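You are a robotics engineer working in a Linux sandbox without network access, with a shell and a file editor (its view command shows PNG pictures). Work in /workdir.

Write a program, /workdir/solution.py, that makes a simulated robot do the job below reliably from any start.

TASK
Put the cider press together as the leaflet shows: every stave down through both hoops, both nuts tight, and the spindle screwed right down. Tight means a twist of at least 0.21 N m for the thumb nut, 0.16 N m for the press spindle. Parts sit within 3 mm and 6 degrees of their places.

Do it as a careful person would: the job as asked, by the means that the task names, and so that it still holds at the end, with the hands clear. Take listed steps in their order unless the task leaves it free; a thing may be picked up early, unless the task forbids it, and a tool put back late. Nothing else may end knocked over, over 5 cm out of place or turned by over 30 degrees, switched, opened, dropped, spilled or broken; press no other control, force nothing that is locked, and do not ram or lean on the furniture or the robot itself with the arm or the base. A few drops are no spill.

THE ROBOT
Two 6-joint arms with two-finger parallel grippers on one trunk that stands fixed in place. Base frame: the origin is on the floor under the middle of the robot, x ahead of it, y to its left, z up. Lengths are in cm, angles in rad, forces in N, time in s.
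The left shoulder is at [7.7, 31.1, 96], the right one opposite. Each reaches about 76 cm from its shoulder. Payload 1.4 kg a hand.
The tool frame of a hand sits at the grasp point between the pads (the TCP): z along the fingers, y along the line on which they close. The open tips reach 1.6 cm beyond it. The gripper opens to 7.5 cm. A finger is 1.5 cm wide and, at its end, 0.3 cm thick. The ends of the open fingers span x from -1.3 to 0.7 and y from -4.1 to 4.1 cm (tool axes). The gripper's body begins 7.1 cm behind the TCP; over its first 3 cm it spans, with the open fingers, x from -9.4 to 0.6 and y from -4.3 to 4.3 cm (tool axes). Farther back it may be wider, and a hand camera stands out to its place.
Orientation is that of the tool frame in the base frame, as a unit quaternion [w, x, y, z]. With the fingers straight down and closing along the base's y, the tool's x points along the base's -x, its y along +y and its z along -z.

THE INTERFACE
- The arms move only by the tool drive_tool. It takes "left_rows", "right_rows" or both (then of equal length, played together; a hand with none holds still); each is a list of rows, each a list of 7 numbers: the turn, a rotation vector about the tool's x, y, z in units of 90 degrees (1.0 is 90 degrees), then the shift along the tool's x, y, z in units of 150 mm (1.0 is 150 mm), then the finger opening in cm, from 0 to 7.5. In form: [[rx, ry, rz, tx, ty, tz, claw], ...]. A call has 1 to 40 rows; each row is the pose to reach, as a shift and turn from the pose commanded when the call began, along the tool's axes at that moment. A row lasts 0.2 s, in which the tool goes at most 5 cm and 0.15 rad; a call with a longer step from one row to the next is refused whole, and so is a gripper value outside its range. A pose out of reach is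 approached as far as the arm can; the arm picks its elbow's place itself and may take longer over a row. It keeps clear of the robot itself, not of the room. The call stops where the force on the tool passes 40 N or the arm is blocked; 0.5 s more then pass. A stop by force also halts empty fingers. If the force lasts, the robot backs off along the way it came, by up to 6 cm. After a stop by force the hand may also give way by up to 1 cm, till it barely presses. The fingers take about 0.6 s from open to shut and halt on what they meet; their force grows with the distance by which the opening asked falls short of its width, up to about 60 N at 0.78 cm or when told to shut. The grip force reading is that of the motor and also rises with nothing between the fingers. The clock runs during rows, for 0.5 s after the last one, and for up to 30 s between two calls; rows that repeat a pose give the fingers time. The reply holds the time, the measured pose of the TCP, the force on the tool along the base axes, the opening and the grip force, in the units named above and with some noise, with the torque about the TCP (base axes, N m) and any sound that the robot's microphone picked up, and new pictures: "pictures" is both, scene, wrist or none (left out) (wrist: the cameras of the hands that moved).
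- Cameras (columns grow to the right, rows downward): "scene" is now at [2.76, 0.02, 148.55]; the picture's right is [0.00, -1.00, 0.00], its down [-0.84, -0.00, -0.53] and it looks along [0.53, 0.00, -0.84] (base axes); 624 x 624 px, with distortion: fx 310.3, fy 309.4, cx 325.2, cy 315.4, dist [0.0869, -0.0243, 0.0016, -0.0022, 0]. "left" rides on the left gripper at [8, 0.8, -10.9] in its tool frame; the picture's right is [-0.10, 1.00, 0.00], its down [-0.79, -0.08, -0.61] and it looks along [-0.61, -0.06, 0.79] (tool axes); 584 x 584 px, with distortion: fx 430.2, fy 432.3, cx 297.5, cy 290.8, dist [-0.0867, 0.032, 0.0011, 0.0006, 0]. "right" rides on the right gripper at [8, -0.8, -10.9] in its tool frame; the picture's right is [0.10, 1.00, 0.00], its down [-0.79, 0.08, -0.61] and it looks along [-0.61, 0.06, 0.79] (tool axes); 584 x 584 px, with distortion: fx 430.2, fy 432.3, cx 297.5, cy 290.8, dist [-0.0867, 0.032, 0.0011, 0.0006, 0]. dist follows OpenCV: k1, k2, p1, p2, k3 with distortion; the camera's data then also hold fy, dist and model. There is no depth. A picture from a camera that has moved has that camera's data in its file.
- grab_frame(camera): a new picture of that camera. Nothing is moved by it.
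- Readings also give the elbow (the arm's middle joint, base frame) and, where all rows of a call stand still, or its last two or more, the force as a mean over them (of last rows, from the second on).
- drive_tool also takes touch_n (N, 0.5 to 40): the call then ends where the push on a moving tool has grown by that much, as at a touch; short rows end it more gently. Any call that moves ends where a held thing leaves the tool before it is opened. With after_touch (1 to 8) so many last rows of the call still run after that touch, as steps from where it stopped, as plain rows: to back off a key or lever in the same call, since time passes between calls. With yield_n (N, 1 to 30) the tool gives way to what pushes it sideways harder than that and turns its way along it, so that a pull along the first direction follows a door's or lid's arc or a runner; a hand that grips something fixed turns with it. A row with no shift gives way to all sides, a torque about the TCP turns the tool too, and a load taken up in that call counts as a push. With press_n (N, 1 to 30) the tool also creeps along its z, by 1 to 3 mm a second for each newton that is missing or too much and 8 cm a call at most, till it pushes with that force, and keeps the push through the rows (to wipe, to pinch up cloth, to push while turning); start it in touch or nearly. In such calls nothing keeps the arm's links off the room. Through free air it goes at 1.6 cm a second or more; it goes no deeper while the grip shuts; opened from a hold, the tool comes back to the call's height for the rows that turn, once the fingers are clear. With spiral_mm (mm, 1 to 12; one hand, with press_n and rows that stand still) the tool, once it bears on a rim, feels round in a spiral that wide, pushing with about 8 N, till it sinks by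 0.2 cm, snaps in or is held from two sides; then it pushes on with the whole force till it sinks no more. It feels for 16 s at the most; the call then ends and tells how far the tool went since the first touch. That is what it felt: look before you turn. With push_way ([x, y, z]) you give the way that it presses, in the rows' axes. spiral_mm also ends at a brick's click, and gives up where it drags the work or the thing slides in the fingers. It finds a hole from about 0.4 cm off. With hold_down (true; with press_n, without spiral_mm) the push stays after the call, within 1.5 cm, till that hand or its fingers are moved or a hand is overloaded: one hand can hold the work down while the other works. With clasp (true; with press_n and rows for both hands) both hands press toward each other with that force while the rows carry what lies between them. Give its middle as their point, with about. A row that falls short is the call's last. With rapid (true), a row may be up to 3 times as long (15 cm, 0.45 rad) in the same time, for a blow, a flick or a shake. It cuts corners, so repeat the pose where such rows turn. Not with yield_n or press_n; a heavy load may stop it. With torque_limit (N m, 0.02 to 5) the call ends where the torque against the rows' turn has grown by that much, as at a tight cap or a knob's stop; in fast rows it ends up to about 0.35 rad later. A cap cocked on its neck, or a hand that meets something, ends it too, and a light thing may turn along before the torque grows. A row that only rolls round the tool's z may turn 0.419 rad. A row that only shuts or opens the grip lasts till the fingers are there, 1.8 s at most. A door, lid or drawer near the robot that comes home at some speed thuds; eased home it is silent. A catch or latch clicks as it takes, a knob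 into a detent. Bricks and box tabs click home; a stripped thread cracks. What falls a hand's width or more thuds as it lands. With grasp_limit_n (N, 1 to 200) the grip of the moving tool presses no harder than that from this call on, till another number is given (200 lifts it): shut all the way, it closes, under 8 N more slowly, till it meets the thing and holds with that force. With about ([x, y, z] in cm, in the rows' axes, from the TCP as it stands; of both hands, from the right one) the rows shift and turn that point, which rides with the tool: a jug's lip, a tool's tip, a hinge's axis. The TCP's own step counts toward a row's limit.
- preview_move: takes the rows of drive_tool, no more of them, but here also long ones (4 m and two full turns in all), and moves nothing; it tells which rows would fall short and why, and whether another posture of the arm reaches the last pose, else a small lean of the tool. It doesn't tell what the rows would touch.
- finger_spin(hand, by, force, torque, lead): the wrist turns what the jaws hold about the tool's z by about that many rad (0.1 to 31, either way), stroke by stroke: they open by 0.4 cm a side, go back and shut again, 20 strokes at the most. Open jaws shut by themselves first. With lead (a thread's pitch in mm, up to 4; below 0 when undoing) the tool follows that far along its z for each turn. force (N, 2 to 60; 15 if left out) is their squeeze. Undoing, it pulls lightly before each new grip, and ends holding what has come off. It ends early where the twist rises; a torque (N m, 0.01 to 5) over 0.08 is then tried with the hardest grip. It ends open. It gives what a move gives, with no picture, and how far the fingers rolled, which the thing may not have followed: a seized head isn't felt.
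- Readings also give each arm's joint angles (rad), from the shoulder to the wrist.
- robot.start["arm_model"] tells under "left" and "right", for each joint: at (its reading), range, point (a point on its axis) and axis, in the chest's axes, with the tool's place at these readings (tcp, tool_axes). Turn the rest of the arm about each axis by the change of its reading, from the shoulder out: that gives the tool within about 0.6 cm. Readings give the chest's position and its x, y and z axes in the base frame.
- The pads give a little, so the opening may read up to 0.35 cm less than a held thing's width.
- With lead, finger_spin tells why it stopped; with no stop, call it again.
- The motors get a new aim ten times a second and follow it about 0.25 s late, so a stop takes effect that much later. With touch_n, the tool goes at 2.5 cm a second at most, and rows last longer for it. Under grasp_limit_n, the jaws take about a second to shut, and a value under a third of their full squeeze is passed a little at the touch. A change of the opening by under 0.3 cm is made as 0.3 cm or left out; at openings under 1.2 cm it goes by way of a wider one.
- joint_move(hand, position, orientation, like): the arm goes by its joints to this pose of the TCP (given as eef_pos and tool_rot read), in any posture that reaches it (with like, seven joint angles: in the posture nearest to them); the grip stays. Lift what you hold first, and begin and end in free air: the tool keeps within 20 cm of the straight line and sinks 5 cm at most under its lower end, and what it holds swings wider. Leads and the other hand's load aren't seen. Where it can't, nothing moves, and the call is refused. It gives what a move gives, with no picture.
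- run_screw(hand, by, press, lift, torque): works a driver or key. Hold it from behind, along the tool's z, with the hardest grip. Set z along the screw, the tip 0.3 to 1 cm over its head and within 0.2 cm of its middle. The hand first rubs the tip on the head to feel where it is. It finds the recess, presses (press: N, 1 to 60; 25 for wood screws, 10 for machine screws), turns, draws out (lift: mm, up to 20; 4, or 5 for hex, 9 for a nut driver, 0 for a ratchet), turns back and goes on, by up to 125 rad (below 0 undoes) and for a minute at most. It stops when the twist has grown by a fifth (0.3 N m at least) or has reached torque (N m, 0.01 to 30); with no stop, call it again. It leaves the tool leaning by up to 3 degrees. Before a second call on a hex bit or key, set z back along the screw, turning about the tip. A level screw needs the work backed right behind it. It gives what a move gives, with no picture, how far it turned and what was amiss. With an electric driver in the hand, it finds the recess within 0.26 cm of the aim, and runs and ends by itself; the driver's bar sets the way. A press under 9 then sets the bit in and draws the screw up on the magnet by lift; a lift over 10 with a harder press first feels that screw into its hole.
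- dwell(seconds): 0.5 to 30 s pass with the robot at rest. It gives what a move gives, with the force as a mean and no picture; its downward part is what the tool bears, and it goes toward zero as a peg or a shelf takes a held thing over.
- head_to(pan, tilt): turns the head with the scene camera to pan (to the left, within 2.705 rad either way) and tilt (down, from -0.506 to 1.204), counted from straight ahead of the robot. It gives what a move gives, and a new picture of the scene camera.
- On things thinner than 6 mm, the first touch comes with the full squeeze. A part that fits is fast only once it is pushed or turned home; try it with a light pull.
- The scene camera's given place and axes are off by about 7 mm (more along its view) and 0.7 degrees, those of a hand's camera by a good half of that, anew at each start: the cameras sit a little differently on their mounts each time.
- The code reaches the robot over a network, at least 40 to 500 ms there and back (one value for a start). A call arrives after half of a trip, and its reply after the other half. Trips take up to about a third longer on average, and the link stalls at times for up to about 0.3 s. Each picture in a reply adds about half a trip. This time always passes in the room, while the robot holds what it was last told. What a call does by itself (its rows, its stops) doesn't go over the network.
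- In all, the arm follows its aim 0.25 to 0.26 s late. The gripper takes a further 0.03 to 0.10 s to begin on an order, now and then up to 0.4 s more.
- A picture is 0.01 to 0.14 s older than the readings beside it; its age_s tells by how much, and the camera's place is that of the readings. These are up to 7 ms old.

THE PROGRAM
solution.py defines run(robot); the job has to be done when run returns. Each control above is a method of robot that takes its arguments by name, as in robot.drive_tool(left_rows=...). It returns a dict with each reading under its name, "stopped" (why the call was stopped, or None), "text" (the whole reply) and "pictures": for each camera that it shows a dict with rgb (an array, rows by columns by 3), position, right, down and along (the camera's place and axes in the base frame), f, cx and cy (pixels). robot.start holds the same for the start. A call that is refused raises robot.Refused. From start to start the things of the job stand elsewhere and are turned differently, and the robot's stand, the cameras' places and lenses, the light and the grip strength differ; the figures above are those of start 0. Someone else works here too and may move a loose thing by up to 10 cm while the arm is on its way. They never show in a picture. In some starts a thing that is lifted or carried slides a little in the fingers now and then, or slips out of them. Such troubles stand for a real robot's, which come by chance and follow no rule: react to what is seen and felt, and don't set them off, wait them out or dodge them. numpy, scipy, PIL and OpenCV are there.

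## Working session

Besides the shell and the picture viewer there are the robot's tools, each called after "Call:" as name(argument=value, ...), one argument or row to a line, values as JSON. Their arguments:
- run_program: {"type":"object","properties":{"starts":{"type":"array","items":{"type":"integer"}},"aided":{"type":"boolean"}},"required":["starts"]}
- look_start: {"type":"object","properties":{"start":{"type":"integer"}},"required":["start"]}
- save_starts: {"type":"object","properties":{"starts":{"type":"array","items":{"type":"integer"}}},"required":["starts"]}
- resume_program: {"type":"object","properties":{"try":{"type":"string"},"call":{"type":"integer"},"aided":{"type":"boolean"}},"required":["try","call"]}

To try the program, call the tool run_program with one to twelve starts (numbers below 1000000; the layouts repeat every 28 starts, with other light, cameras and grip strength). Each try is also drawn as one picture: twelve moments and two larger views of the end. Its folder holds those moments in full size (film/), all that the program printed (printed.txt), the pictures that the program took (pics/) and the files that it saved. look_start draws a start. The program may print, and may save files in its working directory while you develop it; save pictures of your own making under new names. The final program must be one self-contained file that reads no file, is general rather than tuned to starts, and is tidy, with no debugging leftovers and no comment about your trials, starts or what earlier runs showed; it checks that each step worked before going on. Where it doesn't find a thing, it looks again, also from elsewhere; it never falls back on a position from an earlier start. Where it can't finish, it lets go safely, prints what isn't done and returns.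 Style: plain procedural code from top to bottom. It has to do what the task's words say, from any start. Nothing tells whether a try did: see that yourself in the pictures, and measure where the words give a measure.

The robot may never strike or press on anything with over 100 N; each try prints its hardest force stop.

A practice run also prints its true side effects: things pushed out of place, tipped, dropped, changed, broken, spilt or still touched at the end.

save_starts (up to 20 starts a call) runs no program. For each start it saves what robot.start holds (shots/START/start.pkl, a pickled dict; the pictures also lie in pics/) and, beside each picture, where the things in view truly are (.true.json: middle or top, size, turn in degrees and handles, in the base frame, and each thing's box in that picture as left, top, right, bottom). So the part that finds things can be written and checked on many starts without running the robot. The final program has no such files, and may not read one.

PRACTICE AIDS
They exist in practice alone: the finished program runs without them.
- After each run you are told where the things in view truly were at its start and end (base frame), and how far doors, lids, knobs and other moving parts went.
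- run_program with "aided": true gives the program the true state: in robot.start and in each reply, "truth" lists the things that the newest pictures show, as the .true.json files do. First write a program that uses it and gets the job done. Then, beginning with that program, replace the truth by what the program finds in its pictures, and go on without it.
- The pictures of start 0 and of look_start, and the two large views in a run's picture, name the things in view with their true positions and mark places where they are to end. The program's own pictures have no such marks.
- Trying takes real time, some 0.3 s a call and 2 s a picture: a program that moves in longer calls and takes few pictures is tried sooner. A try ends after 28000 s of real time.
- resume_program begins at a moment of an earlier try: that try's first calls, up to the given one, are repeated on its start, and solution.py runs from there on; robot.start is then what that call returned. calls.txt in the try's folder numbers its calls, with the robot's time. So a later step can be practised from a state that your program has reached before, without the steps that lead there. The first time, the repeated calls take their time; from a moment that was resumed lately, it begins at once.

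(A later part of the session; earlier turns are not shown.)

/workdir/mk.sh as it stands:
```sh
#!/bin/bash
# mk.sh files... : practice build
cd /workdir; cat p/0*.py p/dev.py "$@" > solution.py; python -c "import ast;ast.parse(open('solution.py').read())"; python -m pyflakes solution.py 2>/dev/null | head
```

```bash
cd /workdir
cut -c1-220 runs/009_start22/out.txt
```

```text
[1 0] newkey left joints allow a turn about the tool's z of [3.491, -0.698]
[1 4] travel True
[2 4] newkey taken 
[2 4]   see1 l rac:80/0.68 sta:22/0.41 sta:43/0.38 sta:56/0.49 sta:64/0.51 sta:64/0.51 sta:44/0.49 sta:54/0.41 sta:65/0.44 sta:79/0.36 sta:87/0.41 |u|=1.9
[2 4]   see2 l pan:0/0.00 blo:38/0.77 |u|=0.5
[3 4] newkey right joints allow a turn about the tool's z of [2.094, -2.094]
[4 12] travel True
[5 12]   see3 l pan:780/0.54 |u|=1.6
[5 12]   see4 l hoo:680/0.40 plu:16/0.51 nut:50/0.43 blo:74/0.68 spi:107/0.35 |u|=0.8
[5 12]     truth-belief hoop [0.00 0.11 0.00] tilt 0 pan [0.06 0.03 -0.00]
[6 15] travel True
[7 15]   see5 l bea:316/0.79 |u|=1.2
[7 15]     truth-belief beam [-0.06 0.18 -0.05] tilt 0 pan [0.07 -0.01 -0.00]
[7 15]   see6 l pan:430/0.59 plu:57/0.59 rac:72/0.72 sta:4/0.20 sta:59/0.30 sta:27/0.53 sta:35/0.48 nut:45/0.51 blo:35/0.62 spi:11/0.55 |u|=2.0
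[8 19] travel True
[9 19]   see7 r hoo:1668/0.46 |u|=1.8
[9 19]     truth-belief hoop [0.03 0.10 0.00] tilt 0 pan [0.03 0.04 -0.00]
[9 19]   see8 r pan:0/0.00 |u|=0.0
[10 22] travel True
[11 22]   see9 r plu:148/0.62 |u|=1.4
[11 22]     truth-belief plunger [0.01 0.10 -0.05] tilt 0 pan [0.04 0.03 -0.00]
[11 22]   see10 r pan:462/0.56 hoo:668/0.42 bea:96/0.79 sle:4/0.80 sle:49/0.69 nut:49/0.56 blo:8/0.48 spi:61/0.44 |u|=2.1
[12 27] travel True
[13 27]   see11 r pan:732/0.52 |u|=1.9
[13 27]   see12 r hoo:0/0.00 plu:6/0.33 bea:148/0.64 rac:24/0.60 sta:1/0.10 sta:10/0.11 sta:10/0.12 sta:11/0.20 sta:25/0.45 sta:1/0.14 sta:25/0.40 blo:32/0.60 spi:8/0.33 |u|=1.2
[13 27] left base [0.65 -0.19 0.48] [0.11 -0.57 0.09] zeros [-0.19 -0.25 -0.46 0.51 -0.12 4.60] give [0.07 0.22 0.29 0.83] tool [0.03 0.03 0.01] [-0.16 -0.09 0.00] mount [8.01 1.22 -11.11]
[13 27] right base [0.76 -0.29 0.45] [-0.18 -0.52 0.18] zeros [-0.44 0.26 -0.36 0.65 -2.08 -2.86] give [-0.00 0.22 0.56 0.84] tool [0.04 -0.02 -0.05] [0.02 -0.14 -0.00] mount [7.75 -0.54 -10.92]
[13 27] SNAPSHOT cal call 13 real 26 cpu 3
[13 27] PLAN hoop (right 0.92 1.98 0.00 30.00)
[15 30]   see13 r hoo:1956/0.51 |u|=1.7
[15 30]     truth-belief hoop [-0.06 0.19 0.00] tilt 0 pan [0.02 0.03 -0.00]
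[16 33] at grip hoop [0.02 0.02 0.08 0.00 0.01 0.01] (-1.70 0.50 1.20)
[17 33] newkey left_mean force [-0.17, 0.57, 0.09]
[17 33] newkey right_mean force [1.66, -0.81, 1.27]
[17 34] width 1.91 1.98 54.60
[23 51]   see14 r+l hoo:2981/0.49 pan:342/0.68 |u|=3.1
[23 51]     truth-belief hoop [0.06 0.03 -0.10] tilt 1 pan [0.03 0.04 -0.00]
[26 53]   see15 r+l hoo:3022/0.49 pan:319/0.67 |u|=2.2
[26 53]     truth-belief hoop [0.01 0.12 -0.03] tilt 1 pan [0.03 0.05 -0.00]
[26 53] over hoop (0.54 9.75 0.02)
[27 55] near hoop (0.39 9.58 0.01)
[28 58] felt hoop (0.21 8.35 0.01) (0.20 0.70 -1.00)
[30 58]   see16 r+l hoo:3028/0.50 pan:312/0.64 |u|=1.6
[30 58]     truth-belief hoop [0.03 -0.01 -0.10] tilt 1 pan [0.00 0.05 -0.00]
[30 58] in hoop (0.12 8.37 0.01) True
[31 64] down hoop (0.14 0.22 0.01) (-3.60 -2.40 0.60)
[31 64] FIT hoop True
[35 68]   see17 l+r hoo:2617/0.52 pan:504/0.66 |u|=2.1
[35 68]     truth-belief hoop [-0.04 0.03 -0.05] tilt 0 pan [-0.03 0.06 -0.00]
[35 68] after True (0.07 0.05 0.00)
[35 68] SNAPSHOT 0 call 35 real 81 cpu 7
[35 68] PLAN stave (left 0.71 1.20 0 45.00)
[37 75]   see18 l sta:64/0.47 rac:15/0.76 sta:82/0.58 sta:103/0.46 sta:89/0.39 sta:146/0.54 sta:134/0.62 |u|=1.6
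[37 75]     truth-belief stave [0.05 -0.15 0.00] tilt 0 pan [-0.03 0.06 -0.00]
[38 78] at grip stave [0.03 0.04 0.18 0.00 0.00 -0.00] (-0.70 -0.40 1.10)
[39 80] width 1.12 1.20 55.00
[45 99]   see19 l+r sta:214/0.42 pan:539/0.55 hoo:1101/0.48 |u|=2.6
[45 99]     truth-belief stave [0.08 -0.06 -0.03] tilt 0 pan [0.02 -0.01 -0.00]
[48 102]   see20 l+r sta:212/0.34 pan:617/0.55 hoo:1533/0.50 |u|=2.1
[48 102]     truth-belief stave [0.05 -0.01 -0.03] tilt 0 pan [0.04 0.00 -0.00]
[48 102] over stave (0.17 7.08 0.00)
[49 104] near stave (0.14 6.62 0.00)
[50 108] felt stave (0.04 5.22 0.00) (-0.50 1.00 0.90)
[52 108]   see21 l+r sta:172/0.37 pan:702/0.56 hoo:1968/0.50 |u|=1.3
[52 108]     truth-belief stave [0.07 -0.04 -0.08] tilt 0 pan [0.04 0.00 -0.00]
[52 108] in stave (0.06 5.23 0.00) True
[53 112] down stave (0.10 0.25 0.00) (0.30 0.70 0.60)
[53 112] FIT stave True
[57 116]   see22 l+r sta:126/0.38 pan:835/0.57 hoo:2341/0.52 |u|=2.0
[57 116]     truth-belief stave [0.01 -0.02 -0.07] tilt 0 pan [0.04 0.01 -0.00]
[57 116] after True (0.03 0.01 0.00)
[57 116] SNAPSHOT 1 call 57 real 139 cpu 10
[57 116] PLAN stave (left 0.60 2.30 1.20 30.00)
[59 122]   see23 l sta:91/0.48 rac:225/0.78 sta:113/0.47 sta:109/0.51 sta:66/0.52 sta:75/0.44 sta:51/0.64 sta:64/0.45 sta:61/0.60 sta:69/0.55 |u|=1.3
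[59 122]     truth-belief stave [0.03 -0.17 0.00] tilt 0 pan [0.04 0.01 -0.00]
[60 125] at grip stave [-0.03 -0.06 0.11 0.00 -0.00 -0.00] (-0.10 0.90 1.00)
[61 127] width 2.20 2.30 54.90
[65 134]   see24 l+r sta:201/0.59 pan:695/0.60 hoo:1081/0.48 sta:131/0.45 |u|=1.7
[65 134]     truth-belief stave [-0.02 -0.02 -0.04] tilt 1 pan [0.04 -0.01 -0.00]
[68 137]   see25 l+r sta:216/0.51 pan:669/0.59 hoo:1470/0.50 sta:142/0.48 |u|=1.0
[68 137]     truth-belief stave [-0.03 -0.02 -0.10] tilt 1 pan [0.04 -0.01 -0.00]
[68 137] over stave (0.19 6.85 0.01)
[69 140] near stave (0.06 6.66 0.01)
[70 143] felt stave (0.05 5.34 0.00) (-0.60 0.90 -0.10)
[72 143]   see26 l+r sta:189/0.56 pan:666/0.59 hoo:1627/0.50 sta:161/0.50 |u|=0.8
[72 143]     truth-belief stave [0.01 -0.05 -0.13] tilt 0 pan [0.04 -0.01 -0.00]
[72 143] in stave (0.06 5.38 0.01) True
[73 146] down stave (0.02 1.46 0.00) (-0.20 -0.20 1.50)
[73 146] FIT stave True
[77 150]   see27 l+r sta:168/0.55 pan:645/0.60 hoo:2032/0.51 sta:157/0.50 |u|=1.9
[77 150]     truth-belief stave [0.01 -0.00 -0.07] tilt 0 pan [0.02 -0.03 -0.00]
[77 150] after True (0.01 0.02 0.00)
[77 150] SNAPSHOT 2 call 77 real 177 cpu 12
[77 150] PLAN stave (left 0.60 2.30 1.20 30.00)
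[79 155]   see28 l sta:91/0.46 rac:256/0.77 sta:112/0.44 sta:109/0.53 sta:95/0.53 sta:75/0.46 sta:55/0.66 sta:63/0.46 sta:61/0.52 |u|=1.4
[79 155]     truth-belief stave [0.01 -0.18 0.00] tilt 0 pan [0.02 -0.02 -0.00]
[80 158] at grip stave [0.11 -0.02 0.06 0.00 -0.00 -0.00] (0.10 0.20 -0.10)
[81 160] width 2.20 2.30 54.90
[85 167]   see29 l+r sta:199/0.51 pan:626/0.58 hoo:873/0.48 sta:64/0.37 sta:158/0.54 |u|=1.5
[85 167]     truth-belief stave [-0.06 -0.05 -0.08] tilt 1 pan [0.02 -0.02 -0.00]
[88 170]   see30 l+r sta:205/0.48 pan:609/0.56 hoo:1282/0.49 sta:154/0.48 sta:170/0.55 |u|=2.4
[88 170]     truth-belief stave [0.03 0.01 -0.01] tilt 0 pan [0.02 0.02 -0.00]
[88 170] over stave (0.13 6.96 0.01)
[89 172] near stave (0.02 6.78 0.00)
[90 175] felt stave (0.05 5.29 0.00) (-0.10 0.50 1.20)
[92 175]   see31 l+r sta:174/0.53 pan:607/0.56 hoo:1463/0.48 sta:158/0.51 sta:190/0.57 |u|=1.1
[92 175]     truth-belief stave [-0.04 -0.02 -0.09] tilt 0 pan [0.02 0.02 -0.00]
[92 175] in stave (0.06 5.34 0.00) True
[93 179] down stave (0.03 1.37 0.00) (0.40 0.40 0.90)
[93 179] FIT stave True
[97 183]   see32 l+r sta:135/0.48 pan:713/0.60 hoo:1867/0.48 sta:156/0.51 sta:188/0.60 |u|=1.7
[97 183]     truth-belief stave [0.01 -0.04 -0.08] tilt 0 pan [0.03 0.02 -0.00]
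[97 183] after True (0.01 0.03 0.00)
[97 183] SNAPSHOT 3 call 97 real 213 cpu 15
[97 183] PLAN plunger (left 0.92 2.38 0.00 22.50)
[99 187]   see33 l plu:212/0.61 |u|=1.6
[99 187]     truth-belief plunger [-0.04 -0.01 -0.05] tilt 0 pan [0.04 0.05 -0.00]
[100 190] at grip plunger [0.12 0.14 0.04 0.00 -0.00 0.01] (-1.30 2.50 0.00)
[101 192] width 2.34 2.38 54.90
[105 198]   see34 l+r plu:355/0.49 pan:553/0.59 hoo:1121/0.49 sta:45/0.32 sta:74/0.56 sta:77/0.40 |u|=2.2
[105 198]     truth-belief plunger [0.02 0.05 -0.11] tilt 1 pan [0.04 0.06 -0.00]
[108 201]   see35 l+r plu:342/0.49 pan:647/0.60 hoo:1276/0.51 sta:59/0.35 sta:111/0.51 sta:109/0.49 |u|=2.0
[108 201]     truth-belief plunger [0.00 0.01 -0.12] tilt 0 pan [0.04 0.07 -0.00]
[108 201] over plunger (0.15 6.83 0.00)
[109 204] near plunger (0.13 6.41 0.01)
[110 207] felt plunger (0.07 5.24 0.00) (-0.10 -0.30 0.00)
[112 207]   see36 l+r plu:287/0.50 pan:685/0.58 hoo:1533/0.51 sta:61/0.39 sta:116/0.54 sta:115/0.49 |u|=1.1
[112 207]     truth-belief plunger [0.04 0.05 -0.08] tilt 0 pan [0.03 0.07 -0.00]
[112 207] in plunger (0.03 5.28 0.00) True
[113 211] down plunger (0.09 0.13 0.00) (-0.50 0.20 -0.50)
[113 211] FIT plunger True
[117 215]   see37 l+r plu:166/0.52 pan:899/0.57 hoo:2021/0.50 sta:102/0.45 sta:134/0.56 sta:115/0.51 |u|=3.1
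[117 215]     truth-belief plunger [0.04 -0.00 -0.13] tilt 0 pan [0.01 0.02 -0.00]
[117 215] after True (0.04 0.03 0.00)
[117 215] SNAPSHOT 4 call 117 real 251 cpu 18
[117 215] PLAN sleeve (right 0.88 1.96 0.00 45.00)
[119 219]   see38 r sle:100/0.75 |u|=0.8
[119 219]     truth-belief sleeve [-0.05 0.11 -0.00] tilt 0 pan [0.02 0.02 -0.00]
[120 222] at grip sleeve [0.23 0.13 -0.14 0.00 0.00 0.00] (-1.20 0.10 0.50)
[121 224] width 1.91 1.96 54.80
[127 240]   see39 r+l sle:87/0.62 pan:305/0.61 hoo:755/0.46 plu:75/0.56 sta:46/0.50 sta:19/0.49 sta:49/0.43 |u|=2.1
[127 240]     truth-belief sleeve [-0.01 -0.08 0.01] tilt 0 pan [0.03 0.02 -0.00]
[130 242]   see40 r+l sle:87/0.63 pan:312/0.61 hoo:756/0.46 plu:75/0.57 sta:46/0.49 sta:18/0.47 sta:49/0.45 |u|=2.1
[130 242]     truth-belief sleeve [-0.03 -0.07 -0.17] tilt 1 pan [0.05 0.01 -0.00]
[130 242] over sleeve (0.10 9.27 0.01)
[131 244] near sleeve (0.08 9.01 0.00)
[132 247] felt sleeve (0.11 7.84 0.00) (1.30 0.30 1.00)
[134 247]   see41 r+l sle:90/0.60 pan:289/0.63 hoo:762/0.45 plu:75/0.56 sta:46/0.47 sta:18/0.46 sta:49/0.47 |u|=0.7
[134 247]     truth-belief sleeve [0.02 -0.04 -0.09] tilt 2 pan [0.04 0.01 -0.00]
[134 247] in sleeve (0.07 7.89 0.00) True
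[135 252] down sleeve (0.07 0.40 0.00) (-0.80 -0.40 -0.20)
[135 252] FIT sleeve True
[139 256]   see42 l+r sle:140/0.62 pan:313/0.60 hoo:1138/0.49 plu:199/0.37 sta:23/0.45 sta:42/0.29 |u|=2.9
[139 256]     truth-belief sleeve [-0.09 0.00 -0.04] tilt 0 pan [-0.04 0.07 -0.00]
[139 256] after True (0.08 0.04 0.00)
[139 256] SNAPSHOT 5 call 139 real 300 cpu 21
[139 256] PLAN sleeve (right 0.92 1.96 0.00 22.50)
[141 261]   see43 r sle:64/0.71 |u|=0.4
[141 261]     truth-belief sleeve [0.11 0.03 0.00] tilt 0 pan [-0.04 0.07 -0.00]
[142 264] at grip sleeve [0.10 0.05 0.00 0.00 -0.01 0.00] (-0.10 0.00 1.40)
[143 266] width 1.84 1.96 55.20
[148 274]   see44 r+l sle:108/0.68 pan:373/0.57 hoo:1128/0.55 plu:100/0.48 sta:122/0.50 sta:94/0.47 sta:92/0.49 sle:52/0.69 |u|=2.5
[148 274]     truth-belief sleeve [-0.05 0.13 -0.08] tilt 0 pan [-0.04 0.10 -0.00]
[151 276]   see45 r+l sle:106/0.65 pan:354/0.62 hoo:1248/0.55 plu:95/0.49 sta:129/0.50 sta:95/0.49 sta:90/0.51 sle:52/0.68 |u|=2.3
[151 276]     truth-belief sleeve [-0.04 0.03 -0.04] tilt 0 pan [-0.01 0.07 -0.00]
[151 276] over sleeve (0.12 9.44 0.01)
[152 278] near sleeve (0.09 9.05 0.00)
[153 281] felt sleeve (0.09 7.75 0.00) (2.10 2.20 0.70)
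[155 281]   see46 r+l sle:107/0.65 pan:329/0.57 hoo:1355/0.52 plu:96/0.45 sta:136/0.49 sta:93/0.46 sta:86/0.53 sle:53/0.67 |u|=1.0
[155 281]     truth-belief sleeve [0.00 0.07 -0.11] tilt 0 pan [-0.00 0.07 -0.00]
[155 281] in sleeve (0.05 7.71 0.00) True
[156 286] down sleeve (0.06 0.20 0.00) (0.90 0.40 1.30)
[156 286] FIT sleeve True
[160 290]   see47 l+r sle:121/0.63 pan:454/0.56 hoo:1341/0.55 plu:134/0.50 sta:129/0.50 sta:74/0.48 sta:47/0.57 sle:68/0.72 |u|=1.5
[160 290]     truth-belief sleeve [-0.04 0.03 -0.05] tilt 0 pan [-0.01 0.09 -0.00]
[160 290] after True (0.06 0.05 0.00)
[160 290] SNAPSHOT 6 call 160 real 344 cpu 24
[160 290] PLAN beam (left 0.90 3.20 0.00 22.50)
[162 294]   see48 l bea:259/0.80 |u|=1.2
[162 294]     truth-belief beam [0.16 0.03 -0.05] tilt 0 pan [-0.02 0.08 -0.00]
[163 297] at grip beam [0.08 -0.08 0.12 -0.00 -0.00 -0.00] (0.30 0.70 0.60)
[164 298] width 3.20 3.20 54.70
[170 314]   see49 l+r bea:545/0.69 pan:288/0.62 hoo:675/0.46 plu:76/0.49 sta:41/0.43 sta:108/0.51 sta:145/0.50 sle:42/0.53 sle:36/0.56 |u|=2.6
[170 314]     truth-belief beam [-0.00 -0.05 -0.07] tilt 1 pan [-0.00 0.04 -0.00]
[173 316]   see50 l+r bea:544/0.69 pan:286/0.67 hoo:723/0.46 plu:78/0.47 sta:41/0.43 sta:109/0.54 sta:148/0.50 sle:42/0.53 sle:36/0.56 |u|=1.5
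[173 316]     truth-belief beam [0.02 -0.05 -0.06] tilt 1 pan [-0.01 0.03 -0.00]
[173 316] over beam (0.27 3.90 0.01)
[174 318] near beam (0.16 3.55 0.01)
[175 321] felt beam (0.12 2.16 0.01) (0.60 -1.00 -2.10)
[177 321]   see51 l+r bea:543/0.69 pan:337/0.65 hoo:844/0.49 plu:77/0.47 sta:41/0.43 sta:103/0.53 sta:147/0.48 sle:42/0.52 sle:36/0.59 |u|=1.2
[177 321]     truth-belief beam [0.01 -0.01 -0.06] tilt 1 pan [-0.03 0.03 -0.00]
[177 321] in beam (0.09 2.18 0.01) True
[178 324] down beam (0.07 0.11 0.00) (3.80 -1.00 1.00)
[178 324] FIT beam True
[182 328]   see52 l+r bea:518/0.72 pan:442/0.63 hoo:1096/0.50 plu:72/0.49 sta:41/0.40 sta:78/0.54 sta:108/0.47 sle:19/0.69 sle:10/0.77 |u|=1.7
[182 328]     truth-belief beam [-0.02 0.00 -0.14] tilt 0 pan [-0.04 0.01 -0.00]
[182 328] after True (0.04 0.09 0.00)
[182 328] SNAPSHOT 7 call 182 real 402 cpu 27
[182 328] left base [0.69 -0.15 0.43] [-0.02 -0.83 0.14] zeros [-0.14 0.23 0.07 1.06 -0.03 4.69] give [0.04 -0.01 0.30 0.80] tool [0.04 0.03 -0.06] [-0.15 -0.07 0.00] mount [8.01 1.22 -11.11]
[182 328] right base [0.88 -0.09 0.57] [-0.14 -0.99 0.12] zeros [-0.81 0.34 0.30 1.30 -2.27 -3.31] give [0.03 0.05 0.30 1.06] tool [0.03 0.02 -0.06] [-0.08 -0.20 -0.03] mount [7.75 -0.54 -10.92]
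```

```bash
cd /workdir; ls; ls p runs; wc -l p/*.py
```

```text
ba0.py
ba1.py
ba2.py
ba3.py
ba4.py
ba_cams.pkl
ba_state.pkl
crop.py
f
fake.py
fb.pkl
fb.py
mk.sh
mont.py
montage.py
p
pics
runs
shots
solution.py
src
start0
t1.py
t2.py
t3.py
v
p:
01_geometry.py
02_shapes.py
03_edges.py
04_belief.py
05_moves.py
07_plan.py
08_work.py
dev.py
x1.py

runs:
002_start1
004_start0
005_start0
005_start10
005_start13
005_start2
005_start6
005_start7
006_start22
007_start0
008_start0
008_start3
009_start22
  163 p/01_geometry.py
  159 p/02_shapes.py
  195 p/03_edges.py
  227 p/04_belief.py
  207 p/05_moves.py
  130 p/07_plan.py
  151 p/08_work.py
   58 p/dev.py
   37 p/x1.py
 1327 total
```

```bash
cd /workdir; cat p/01_geometry.py p/02_shapes.py
```

```text
"""Assembles the cider press with both arms.

Lengths are in cm, angles in rad, and a pose is a 4 x 4 matrix. Every part is known as a few convex solids. Their edges are
fitted to the pictures, and one Kalman filter keeps the parts' poses together with the errors of the arms and cameras.
"""
import cv2
import numpy as np
from scipy.sparse.csgraph import dijkstra
from scipy.spatial import ConvexHull
from scipy.spatial.transform import Rotation

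HANDS = ('left', 'right')
OTHER = {'left': 'right', 'right': 'left'}
SIDE = {'left': 1, 'right': -1}
EX, EY, UP = np.eye(3)
TABLE = 74.
RANDOM = np.random.default_rng(0)
NOW = {}


# ---------------------------------------------------------------- geometry

def norm(v):
    return np.linalg.norm(v, axis=-1)


def unit(v):
    return v / (norm(v)[..., None] + 1e-12)


def rot(v):
    """Rotation matrices of rotation vectors."""
    v = np.asarray(v, float)
    half = norm(v)[..., None, None] / (2 * np.pi)
    K = np.cross(np.eye(3), v[..., None, :])
    return np.eye(3) + np.sinc(2 * half) * K + .5 * np.sinc(half) ** 2 * K @ K


def turn(axis, angle):
    return rot(np.multiply.outer(angle, axis))


def rotvec(R):
    return Rotation.from_matrix(R).as_rotvec()


def pose(R=np.eye(3), p=np.zeros(3)):
    T = np.zeros(np.broadcast_shapes(R.shape[:-2], np.shape(p)[:-1]) + (4, 4))
    T[..., :3, :3], T[..., :3, 3], T[..., 3, 3] = R, p, 1
    return T


def inv(T):
    return np.linalg.inv(T)


def carried(T, points):
    """Points given in the frames T, in the outer frame."""
    return np.asarray(points, float) @ np.swapaxes(T[..., :3, :3], -1, -2) + T[..., None, :3, 3]


def shifted(T, by):
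    return pose(T[..., :3, :3], T[..., :3, 3] + by)


def raised(T, by):
    return shifted(T, np.multiply.outer(by, UP))


def backed(T, by):
    return shifted(T, -by * T[..., :3, 2])


def twisted(T, d):
    """T shifted by d[:3] and turned by d[3:] about its own origin, along the outer axes."""
    return pose(rot(d[..., 3:]) @ T[..., :3, :3], T[..., :3, 3] + d[..., :3])


def twist_to(A, B):
    return np.r_[B[:3, 3] - A[:3, 3], rotvec(B[:3, :3] @ A[:3, :3].T)]


def twist_at(origin, point):
    """Turns a twist about origin into the same twist about point."""
    M = np.eye(6)
    M[:3, 3:] = np.cross(np.eye(3), origin - point)
    return M


def both(R):
    return np.kron(np.eye(2), R)


def heading(v):
    return np.arctan2(v[..., 1], v[..., 0])


def wrapped(a, period=2 * np.pi):
    return (a + period / 2) % period - period / 2


def leaning(towards, tilt):
    """Tool axes with the fingers leaning from straight down towards a heading; they close level."""
    return turn(UP, towards) @ turn(EY, -np.asarray(tilt)) @ np.diag([-1., 1, -1])


def grid(*ranges):
    return [a.ravel() for a in np.meshgrid(*ranges, indexing='ij')]


# ---------------------------------------------------------------- the arms

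SHOULDER = {hand: np.array([6., 30. * SIDE[hand], 96.]) for hand in HANDS}
LINKS = np.array([26.4, 25.224, 7.4])
ELBOW_KINK = .2402
TCP = np.array([4.4, 0, 16.63])
LIMITS = np.array([[-2.58, 2.58], [-1.535, 2.059], [.42, 3.054], [-1.535, 1.535], [-1.25, 1.25], [-2.059, 2.059]])
TIPS = 1.57


def chain(hand, q):
    """For joint angles q: the places of shoulder, elbow and both wrist joints, the wrist link's axes, and the tool's pose."""
    lean = np.cumsum(q[..., 1:4], -1) - [0, ELBOW_KINK, 0]
    base = turn(UP, q[..., 0])
    out = np.cumsum(np.insert(LINKS * np.sin(lean), 0, 2, -1), -1)
    high = np.cumsum(np.insert(LINKS * np.cos(lean), 0, 0, -1), -1)
    points = SHOULDER[hand] + out[..., None] * base[..., None, :, 0] + high[..., None] * UP
    wrist = base @ turn(EY, lean[..., 2])
    R = wrist @ turn(EX, q[..., 4]) @ turn(UP, q[..., 5])
    return points, wrist, pose(R, points[..., 3, :] + R @ TCP)


def forward(hand, q):
    return chain(hand, q)[2]


def inverse(hand, T):
    """Joint angles for tool poses; beyond reach the elbow's angle falls below its limit."""
    R = T[..., :3, :3]
    w = T[..., :3, 3] - R @ TCP - SHOULDER[hand]
    M = turn(UP, -heading(w)) @ R
    pitch = np.arctan2(M[..., 0, 2], M[..., 2, 2]) % (2 * np.pi)
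    out, high = norm(w[..., :2]) - 2 - LINKS[2] * np.sin(pitch), w[..., 2] - LINKS[2] * np.cos(pitch)
    elbow = np.arccos(np.clip((out ** 2 + high ** 2 - LINKS[0] ** 2 - LINKS[1] ** 2) / (2 * LINKS[0] * LINKS[1]), -1, 1))
    upper = np.arctan2(out, high) - np.arctan2(LINKS[1] * np.sin(elbow), LINKS[0] + LINKS[1] * np.cos(elbow))
    elbow = elbow + ELBOW_KINK
    return np.stack([heading(w), upper, elbow, pitch - upper - elbow, -np.arcsin(np.clip(M[..., 1, 2], -1, 1)),
                     np.arctan2(M[..., 1, 0], M[..., 1, 1])], -1)


def slack(q):
    """How far joint angles are from their limits."""
    return np.minimum(q - LIMITS[:, 0], LIMITS[:, 1] - q).min(-1)


def weight_torques(hand, q, load):
    """What the links and a load (kg) put on the four joints that bear them, in N m."""
    points, wrist, T = chain(hand, q)
    middles = (points[..., :-1, :] + points[..., 1:, :]) / 2
    centres = np.concatenate([middles, points[..., 3:, :] + 5 * T[..., None, :3, 2], T[..., None, :3, 3]], -2)
    masses = np.triu(np.tile([1.3, 1., .5, 1., load], (4, 1)))
    moments = masses @ centres - masses.sum(1)[:, None] * points
    return (np.cross(moments, -.0981 * UP) * np.swapaxes(wrist[..., [1, 1, 1, 0]], -1, -2)).sum(-1)


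# ---------------------------------------------------------------- what the things look like

GREEN, RED, WOOD, BLACK, STEEL, BRASS, BROWN, HOLE, WHITE = range(9)
# brightness, red - green and blue - green of each paint, and how far its brightness can be trusted
PAINT = np.array([[150, -30, -35, .5], [110, 140, -5, .2], [150, 45, -45, .2], [45, 0, 0, 1], [170, 0, 0, 0],
                  [150, 30, -110, .2], [90, 35, -30, .5], [25, 5, -5, 1], [210, 0, 0, .5]], float)
ROD, ROD_TOP, FLOOR, HOOP_TOP, SLOT = 8.5, 18., 3., 6.2, 5.
BEAM_TOP, BUSH_TOP, SHAFT, KNOB = 1.74, 2.3, 6.55, 2.32


def rect(x0, x1, y0, y1, z):
    return [[x0, y0, z], [x1, y0, z], [x1, y1, z], [x0, y1, z]]


def box(x0, x1, y0, y1, z0, z1):
    return rect(x0, x1, y0, y1, z0) + rect(x0, x1, y0, y1, z1)


def lathe(profile, x=0., y=0., n=20):
    k = 2 / (1 + np.cos(np.pi / n))
    return [[x + k * r * np.cos(a), y + k * r * np.sin(a), z] for r, z in profile for a in np.arange(n) * 2 * np.pi / n]


def tube(r, z0, z1, x=0., y=0., n=20):
    return lathe([(r, z0), (r, z1)], x, y, n)


def bore(r, z, x=0.):
    return tube(r, z - .01, z + .005, x, n=16)


def model(solids):
    """Joins convex solids [(points, paint)] into arrays of their corners, face planes and edges."""
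    corners, planes, ends, normals, count = [], [], [], [], 0
    for points, _ in solids:
        hull = ConvexHull(np.asarray(points, float))
        eq = hull.equations
        face = np.argmax(eq[:, :3] @ eq[:, :3].T > 1 - 1e-7, axis=1)
        edges = np.array([(tri[(k + 1) % 3], tri[(k + 2) % 3], face[i], face[j]) for i, tri in enumerate(hull.simplices)
                          for k, j in enumerate(hull.neighbors[i]) if j > i and face[i] != face[j]])
        corners.append(hull.points)
        planes.append(eq[np.unique(face)])
        ends.append(edges[:, :2] + count)
        normals.append(eq[edges[:, 2:], :3])
        count += len(points)
    return dict(points=np.vstack(corners), npoints=np.array([len(c) for c in corners]), planes=np.vstack(planes),
                nplanes=np.array([len(p) for p in planes]), ends=np.vstack(ends), normals=np.vstack(normals),
                paint=np.array([paint for _, paint in solids]))


def pan_solids():
    red = [box(-11, 11, -8, 8, 2.4, FLOOR), box(-11, 11, 7.6, 8, FLOOR, 3.97), box(-1.5, 1.5, -10.8, -8, 2.4, FLOOR)]
    for s in (-1, 1):
        red += [box(s * 11, s * 10.6, -8, 8, FLOOR, 3.97), box(s * 11, s * 1.1, -8, -7.6, FLOOR, 3.97),
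                box(s * 1.5, s * 1.1, -10.8, -8, FLOOR, 3.78)]
        red += [tube(.9, 0, 2.4, s * 9.26, y, 16) for y in (-6.25, 6.25)]
    rods = [lathe([(.39, FLOOR), (.39, ROD_TOP - .1), (.3, ROD_TOP)], x, 0, 16) for x in (-ROD, ROD)]
    return [(p, RED) for p in red] + [(p, STEEL) for p in rods]


def hoop_solids():
    k = np.tan(np.pi / 10)

    def bar(near, far, z):
        return [[r, s * r * k, z] for r in (near, far) for s in (-1, 1)]

    def web(half, z):
        side = np.array([[4.23, half, z], [5.79, half, z]])
        return [*side, *(side * [1, -1, 1]) @ turn(UP, np.pi / 5).T, [5.79, 5.79 * k, z]]

    steel = []
    for low, top in ((0, 1.2), (5, HOOP_TOP)):
        sector = [bar(5.69, 6.02, low) + bar(5.69, 6.02, top - .1) + bar(5.79, 6.02, top),
                  bar(4.04, 4.33, low) + bar(4.04, 4.33, top - .1) + bar(4.04, 4.23, top),
                  web(1.23, low) + web(1.23, top - .1) + web(1.33, top)]
        steel += [np.array(p) @ turn(UP, i * np.pi / 5).T for i in range(10) for p in sector]
    steel += [np.array(box(5.83, 6.14, -.39, .39, 1.2, 5)) @ turn(UP, a).T for a in np.radians([54, 126, 234, 306])]
    steel += [box(s * 6.02, s * 9.8, -1.28, 1.28, 5.62, HOOP_TOP) for s in (-1, 1)]
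    return [(p, STEEL) for p in steel] + [(bore(.49, HOOP_TOP, x), GREEN) for x in (-ROD, ROD)]


def finger_solids(s):
    cuts = [rect(back, front, 0, s * thick, z) for z, back, front, thick in
            ((TIPS, -.57, .58, .3), (-1.2, -2.7, .62, .75), (-4.2, -5.4, .65, 2.))]
    return [(cuts[0] + cuts[1], BLACK), (cuts[1] + cuts[2], BLACK)]


def palm_solids(s):
    return [(box(-9.4, .8, -5.5, 5.5, -8.6, -5.9), BLACK), (tube(2.9, -19, -8.6, -4.4, n=10), BLACK),
            (box(-2, 8.2, -.7 + .5 * s, .7 + .5 * s, -12.9, -11.6), BLACK), (box(7.8, 10.4, .8 * s - 1.3, .8 * s + 1.3, -13.6, -11.4), BLACK)]


MODEL = {kind: model(solids) for kind, solids in dict(
    pan=pan_solids(),
    hoop=hoop_solids(),
    stave=[(box(-1.15, 1.15, -.6, .6, .2, 8.8) + box(-.95, .95, -.4, .4, 0, 9), WOOD)],
    rack=[(box(-12, 12, -4.8, 4.8, 0, 2.75), BROWN)],
    plunger=[(tube(3.9, 0, 1.5, n=32), WOOD), (tube(1.19, 1.5, 9.6), WOOD), (tube(1.19, 9.6, 10.5), STEEL)],
    sleeve=[(tube(.98, 0, 5.6), BLACK), (bore(.5, 5.6), HOLE), (bore(.5, .005), HOLE)],
    nut=[(lathe([(1.4, 0), (1.5, .1), (1.5, 1.5), (1.4, 1.6)], n=24), BRASS), (bore(.46, 1.6), HOLE)],
    beam=[(box(-10, 10, -1.6, 1.6, 0, BEAM_TOP), RED), (tube(1.2, BEAM_TOP, BUSH_TOP), BRASS), (bore(.8, BUSH_TOP), HOLE),
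          (bore(.49, BEAM_TOP, -ROD), HOLE), (bore(.49, BEAM_TOP, ROD), HOLE)],
    spindle=[(lathe([(.37, 0), (.47, .1), (.47, 2.3)], n=16), STEEL), (tube(.58, 2.3, SHAFT, n=16), STEEL),
             (lathe([(2.15, SHAFT), (KNOB, SHAFT + .15), (KNOB, SHAFT + 1.4), (2.15, SHAFT + 1.56)], n=24), BLACK)],
    block=[(box(-3, 3, -3, 3, 0, 3.3), BROWN), (bore(.66, 3.3), HOLE)],
    wrist=[(box(-9.5, -2.9, -3, 3, -3, 3), BLACK), (box(-6, 3.3, -3.3, 3.3, -10.7, -3), BLACK)],
    link=[(box(-3.6, 3.6, -3.4, 3.4, -2, 26), WHITE)]).items()}
FINGER = {s: model(finger_solids(s)) for s in (-1, 1)}
KNUCKLE = {s: model([(box(-7, .7, 0, s * 2.3, -6.8, -4.2), BLACK)]) for s in (-1, 1)}
PALM = {hand: model(palm_solids(SIDE[hand])) for hand in HANDS}
ROUND = ('plunger', 'sleeve', 'nut', 'spindle')
MASS = dict(hoop=.4, stave=.02, plunger=.1, sleeve=.03, beam=.3, nut=.06, spindle=.06)

# For keeping clear, a thing is a few upright prisms: x, y, bottom, top, half length, half width, corner radius, wall.
BULK = {kind: np.array([[*p, 0, 0][:7] + [p[7] if len(p) > 7 else 99] for p in prisms], float) for kind, prisms in dict(
    pan=[(0, 0, 0, FLOOR, 11, 8), (0, 0, FLOOR, 4, 11, 8, 0, .4), (0, -9.4, 2.4, 3.8, 1.5, 1.4),
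         (-ROD, 0, FLOOR, ROD_TOP, 0, 0, .4), (ROD, 0, FLOOR, ROD_TOP, 0, 0, .4)],
    hoop=[(0, 0, 0, HOOP_TOP, 0, 0, 6.15, 2.05), (-7.9, 0, 5.6, HOOP_TOP, 1.9, 1.3), (7.9, 0, 5.6, HOOP_TOP, 1.9, 1.3)],
    stave=[(0, 0, 0, 9, 1.15, .6)],
    rack=[(0, 0, 0, 2.75, 12, 4.8)],
    plunger=[(0, 0, 0, 1.5, 0, 0, 3.9), (0, 0, 1.5, 10.5, 0, 0, 1.2)],
    sleeve=[(0, 0, 0, 5.6, 0, 0, 1)],
    nut=[(0, 0, 0, 1.6, 0, 0, 1.5)],
    beam=[(0, 0, 0, BEAM_TOP, 10, 1.6), (0, 0, BEAM_TOP, BUSH_TOP, 0, 0, 1.2)],
    spindle=[(0, 0, 0, SHAFT, 0, 0, .6), (0, 0, SHAFT, SHAFT + 1.56, 0, 0, KNOB)],
    block=[(0, 0, 0, 3.3, 3, 3)],
    trunk=[(5, 0, 0, 87, 12.5, 44), (-2.5, 0, 0, 160, 0, 0, 4.5)]).items()}


def skin(prisms, step=1.5):
    """Points spread over the sides of prisms."""
    points = []
    for x, y, bottom, top, a, b, r, _ in prisms:
        if r:
            ring = r * turn(UP, np.linspace(0, 2 * np.pi, int(2 * np.pi * r / step) + 4, endpoint=False))[:, :2, 0]
        else:
            ring = np.transpose(grid(np.linspace(-a, a, int(2 * a / step) + 2), np.linspace(-b, b, int(2 * b / step) + 2)))
            ring = ring[(np.abs(ring) == [a, b]).any(1)]
        points += [[x + u, y + v, z] for u, v in ring for z in np.linspace(bottom, top, int((top - bottom) / step / 1.5) + 2)]
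    return np.array(points)


def hand_balls(hand):
    """Balls that fill a hand, in its tool frame: x, y, z, radius, and the side to which the opening moves them."""
    balls = []
    for z, back, r in ((1.42, -.6, .16), (.8, -1.15, .21), (0, -1.8, .28), (-.8, -2.4, .35), (-1.7, -3.15, .48),
                       (-2.7, -4.1, .7), (-3.8, -5.1, .95), (-5.2, -7.2, 1.15), (-6.2, -9.4, 1.15)):
        for x in np.linspace(back + r, .62 - r, int((.62 - back - 2 * r) / max(.9, 1.8 * r)) + 2):
            balls += [(x, s * r, z, r, s) for s in (-1, 1)]
    balls += [(x, y, -7.4, 1.45, 0) for x, y in zip(*grid(np.linspace(-8.1, -.5, 4), np.linspace(-3.8, 3.8, 4)))]
    balls += [(-4.4, 0, z, 3.2, 0) for z in (-10.5, -13.5, -16.6)]
    balls += [(x, .5 * SIDE[hand], -12.2, 1., 0) for x in np.arange(-1, 7.5, 1.3)]
    return np.array(balls + [(8.9, .8 * SIDE[hand], -12.2, 2., 0)])


SKIN = {kind: skin(prisms) for kind, prisms in BULK.items() if kind != 'trunk'}
BALLS = {hand: hand_balls(hand) for hand in HANDS}
```

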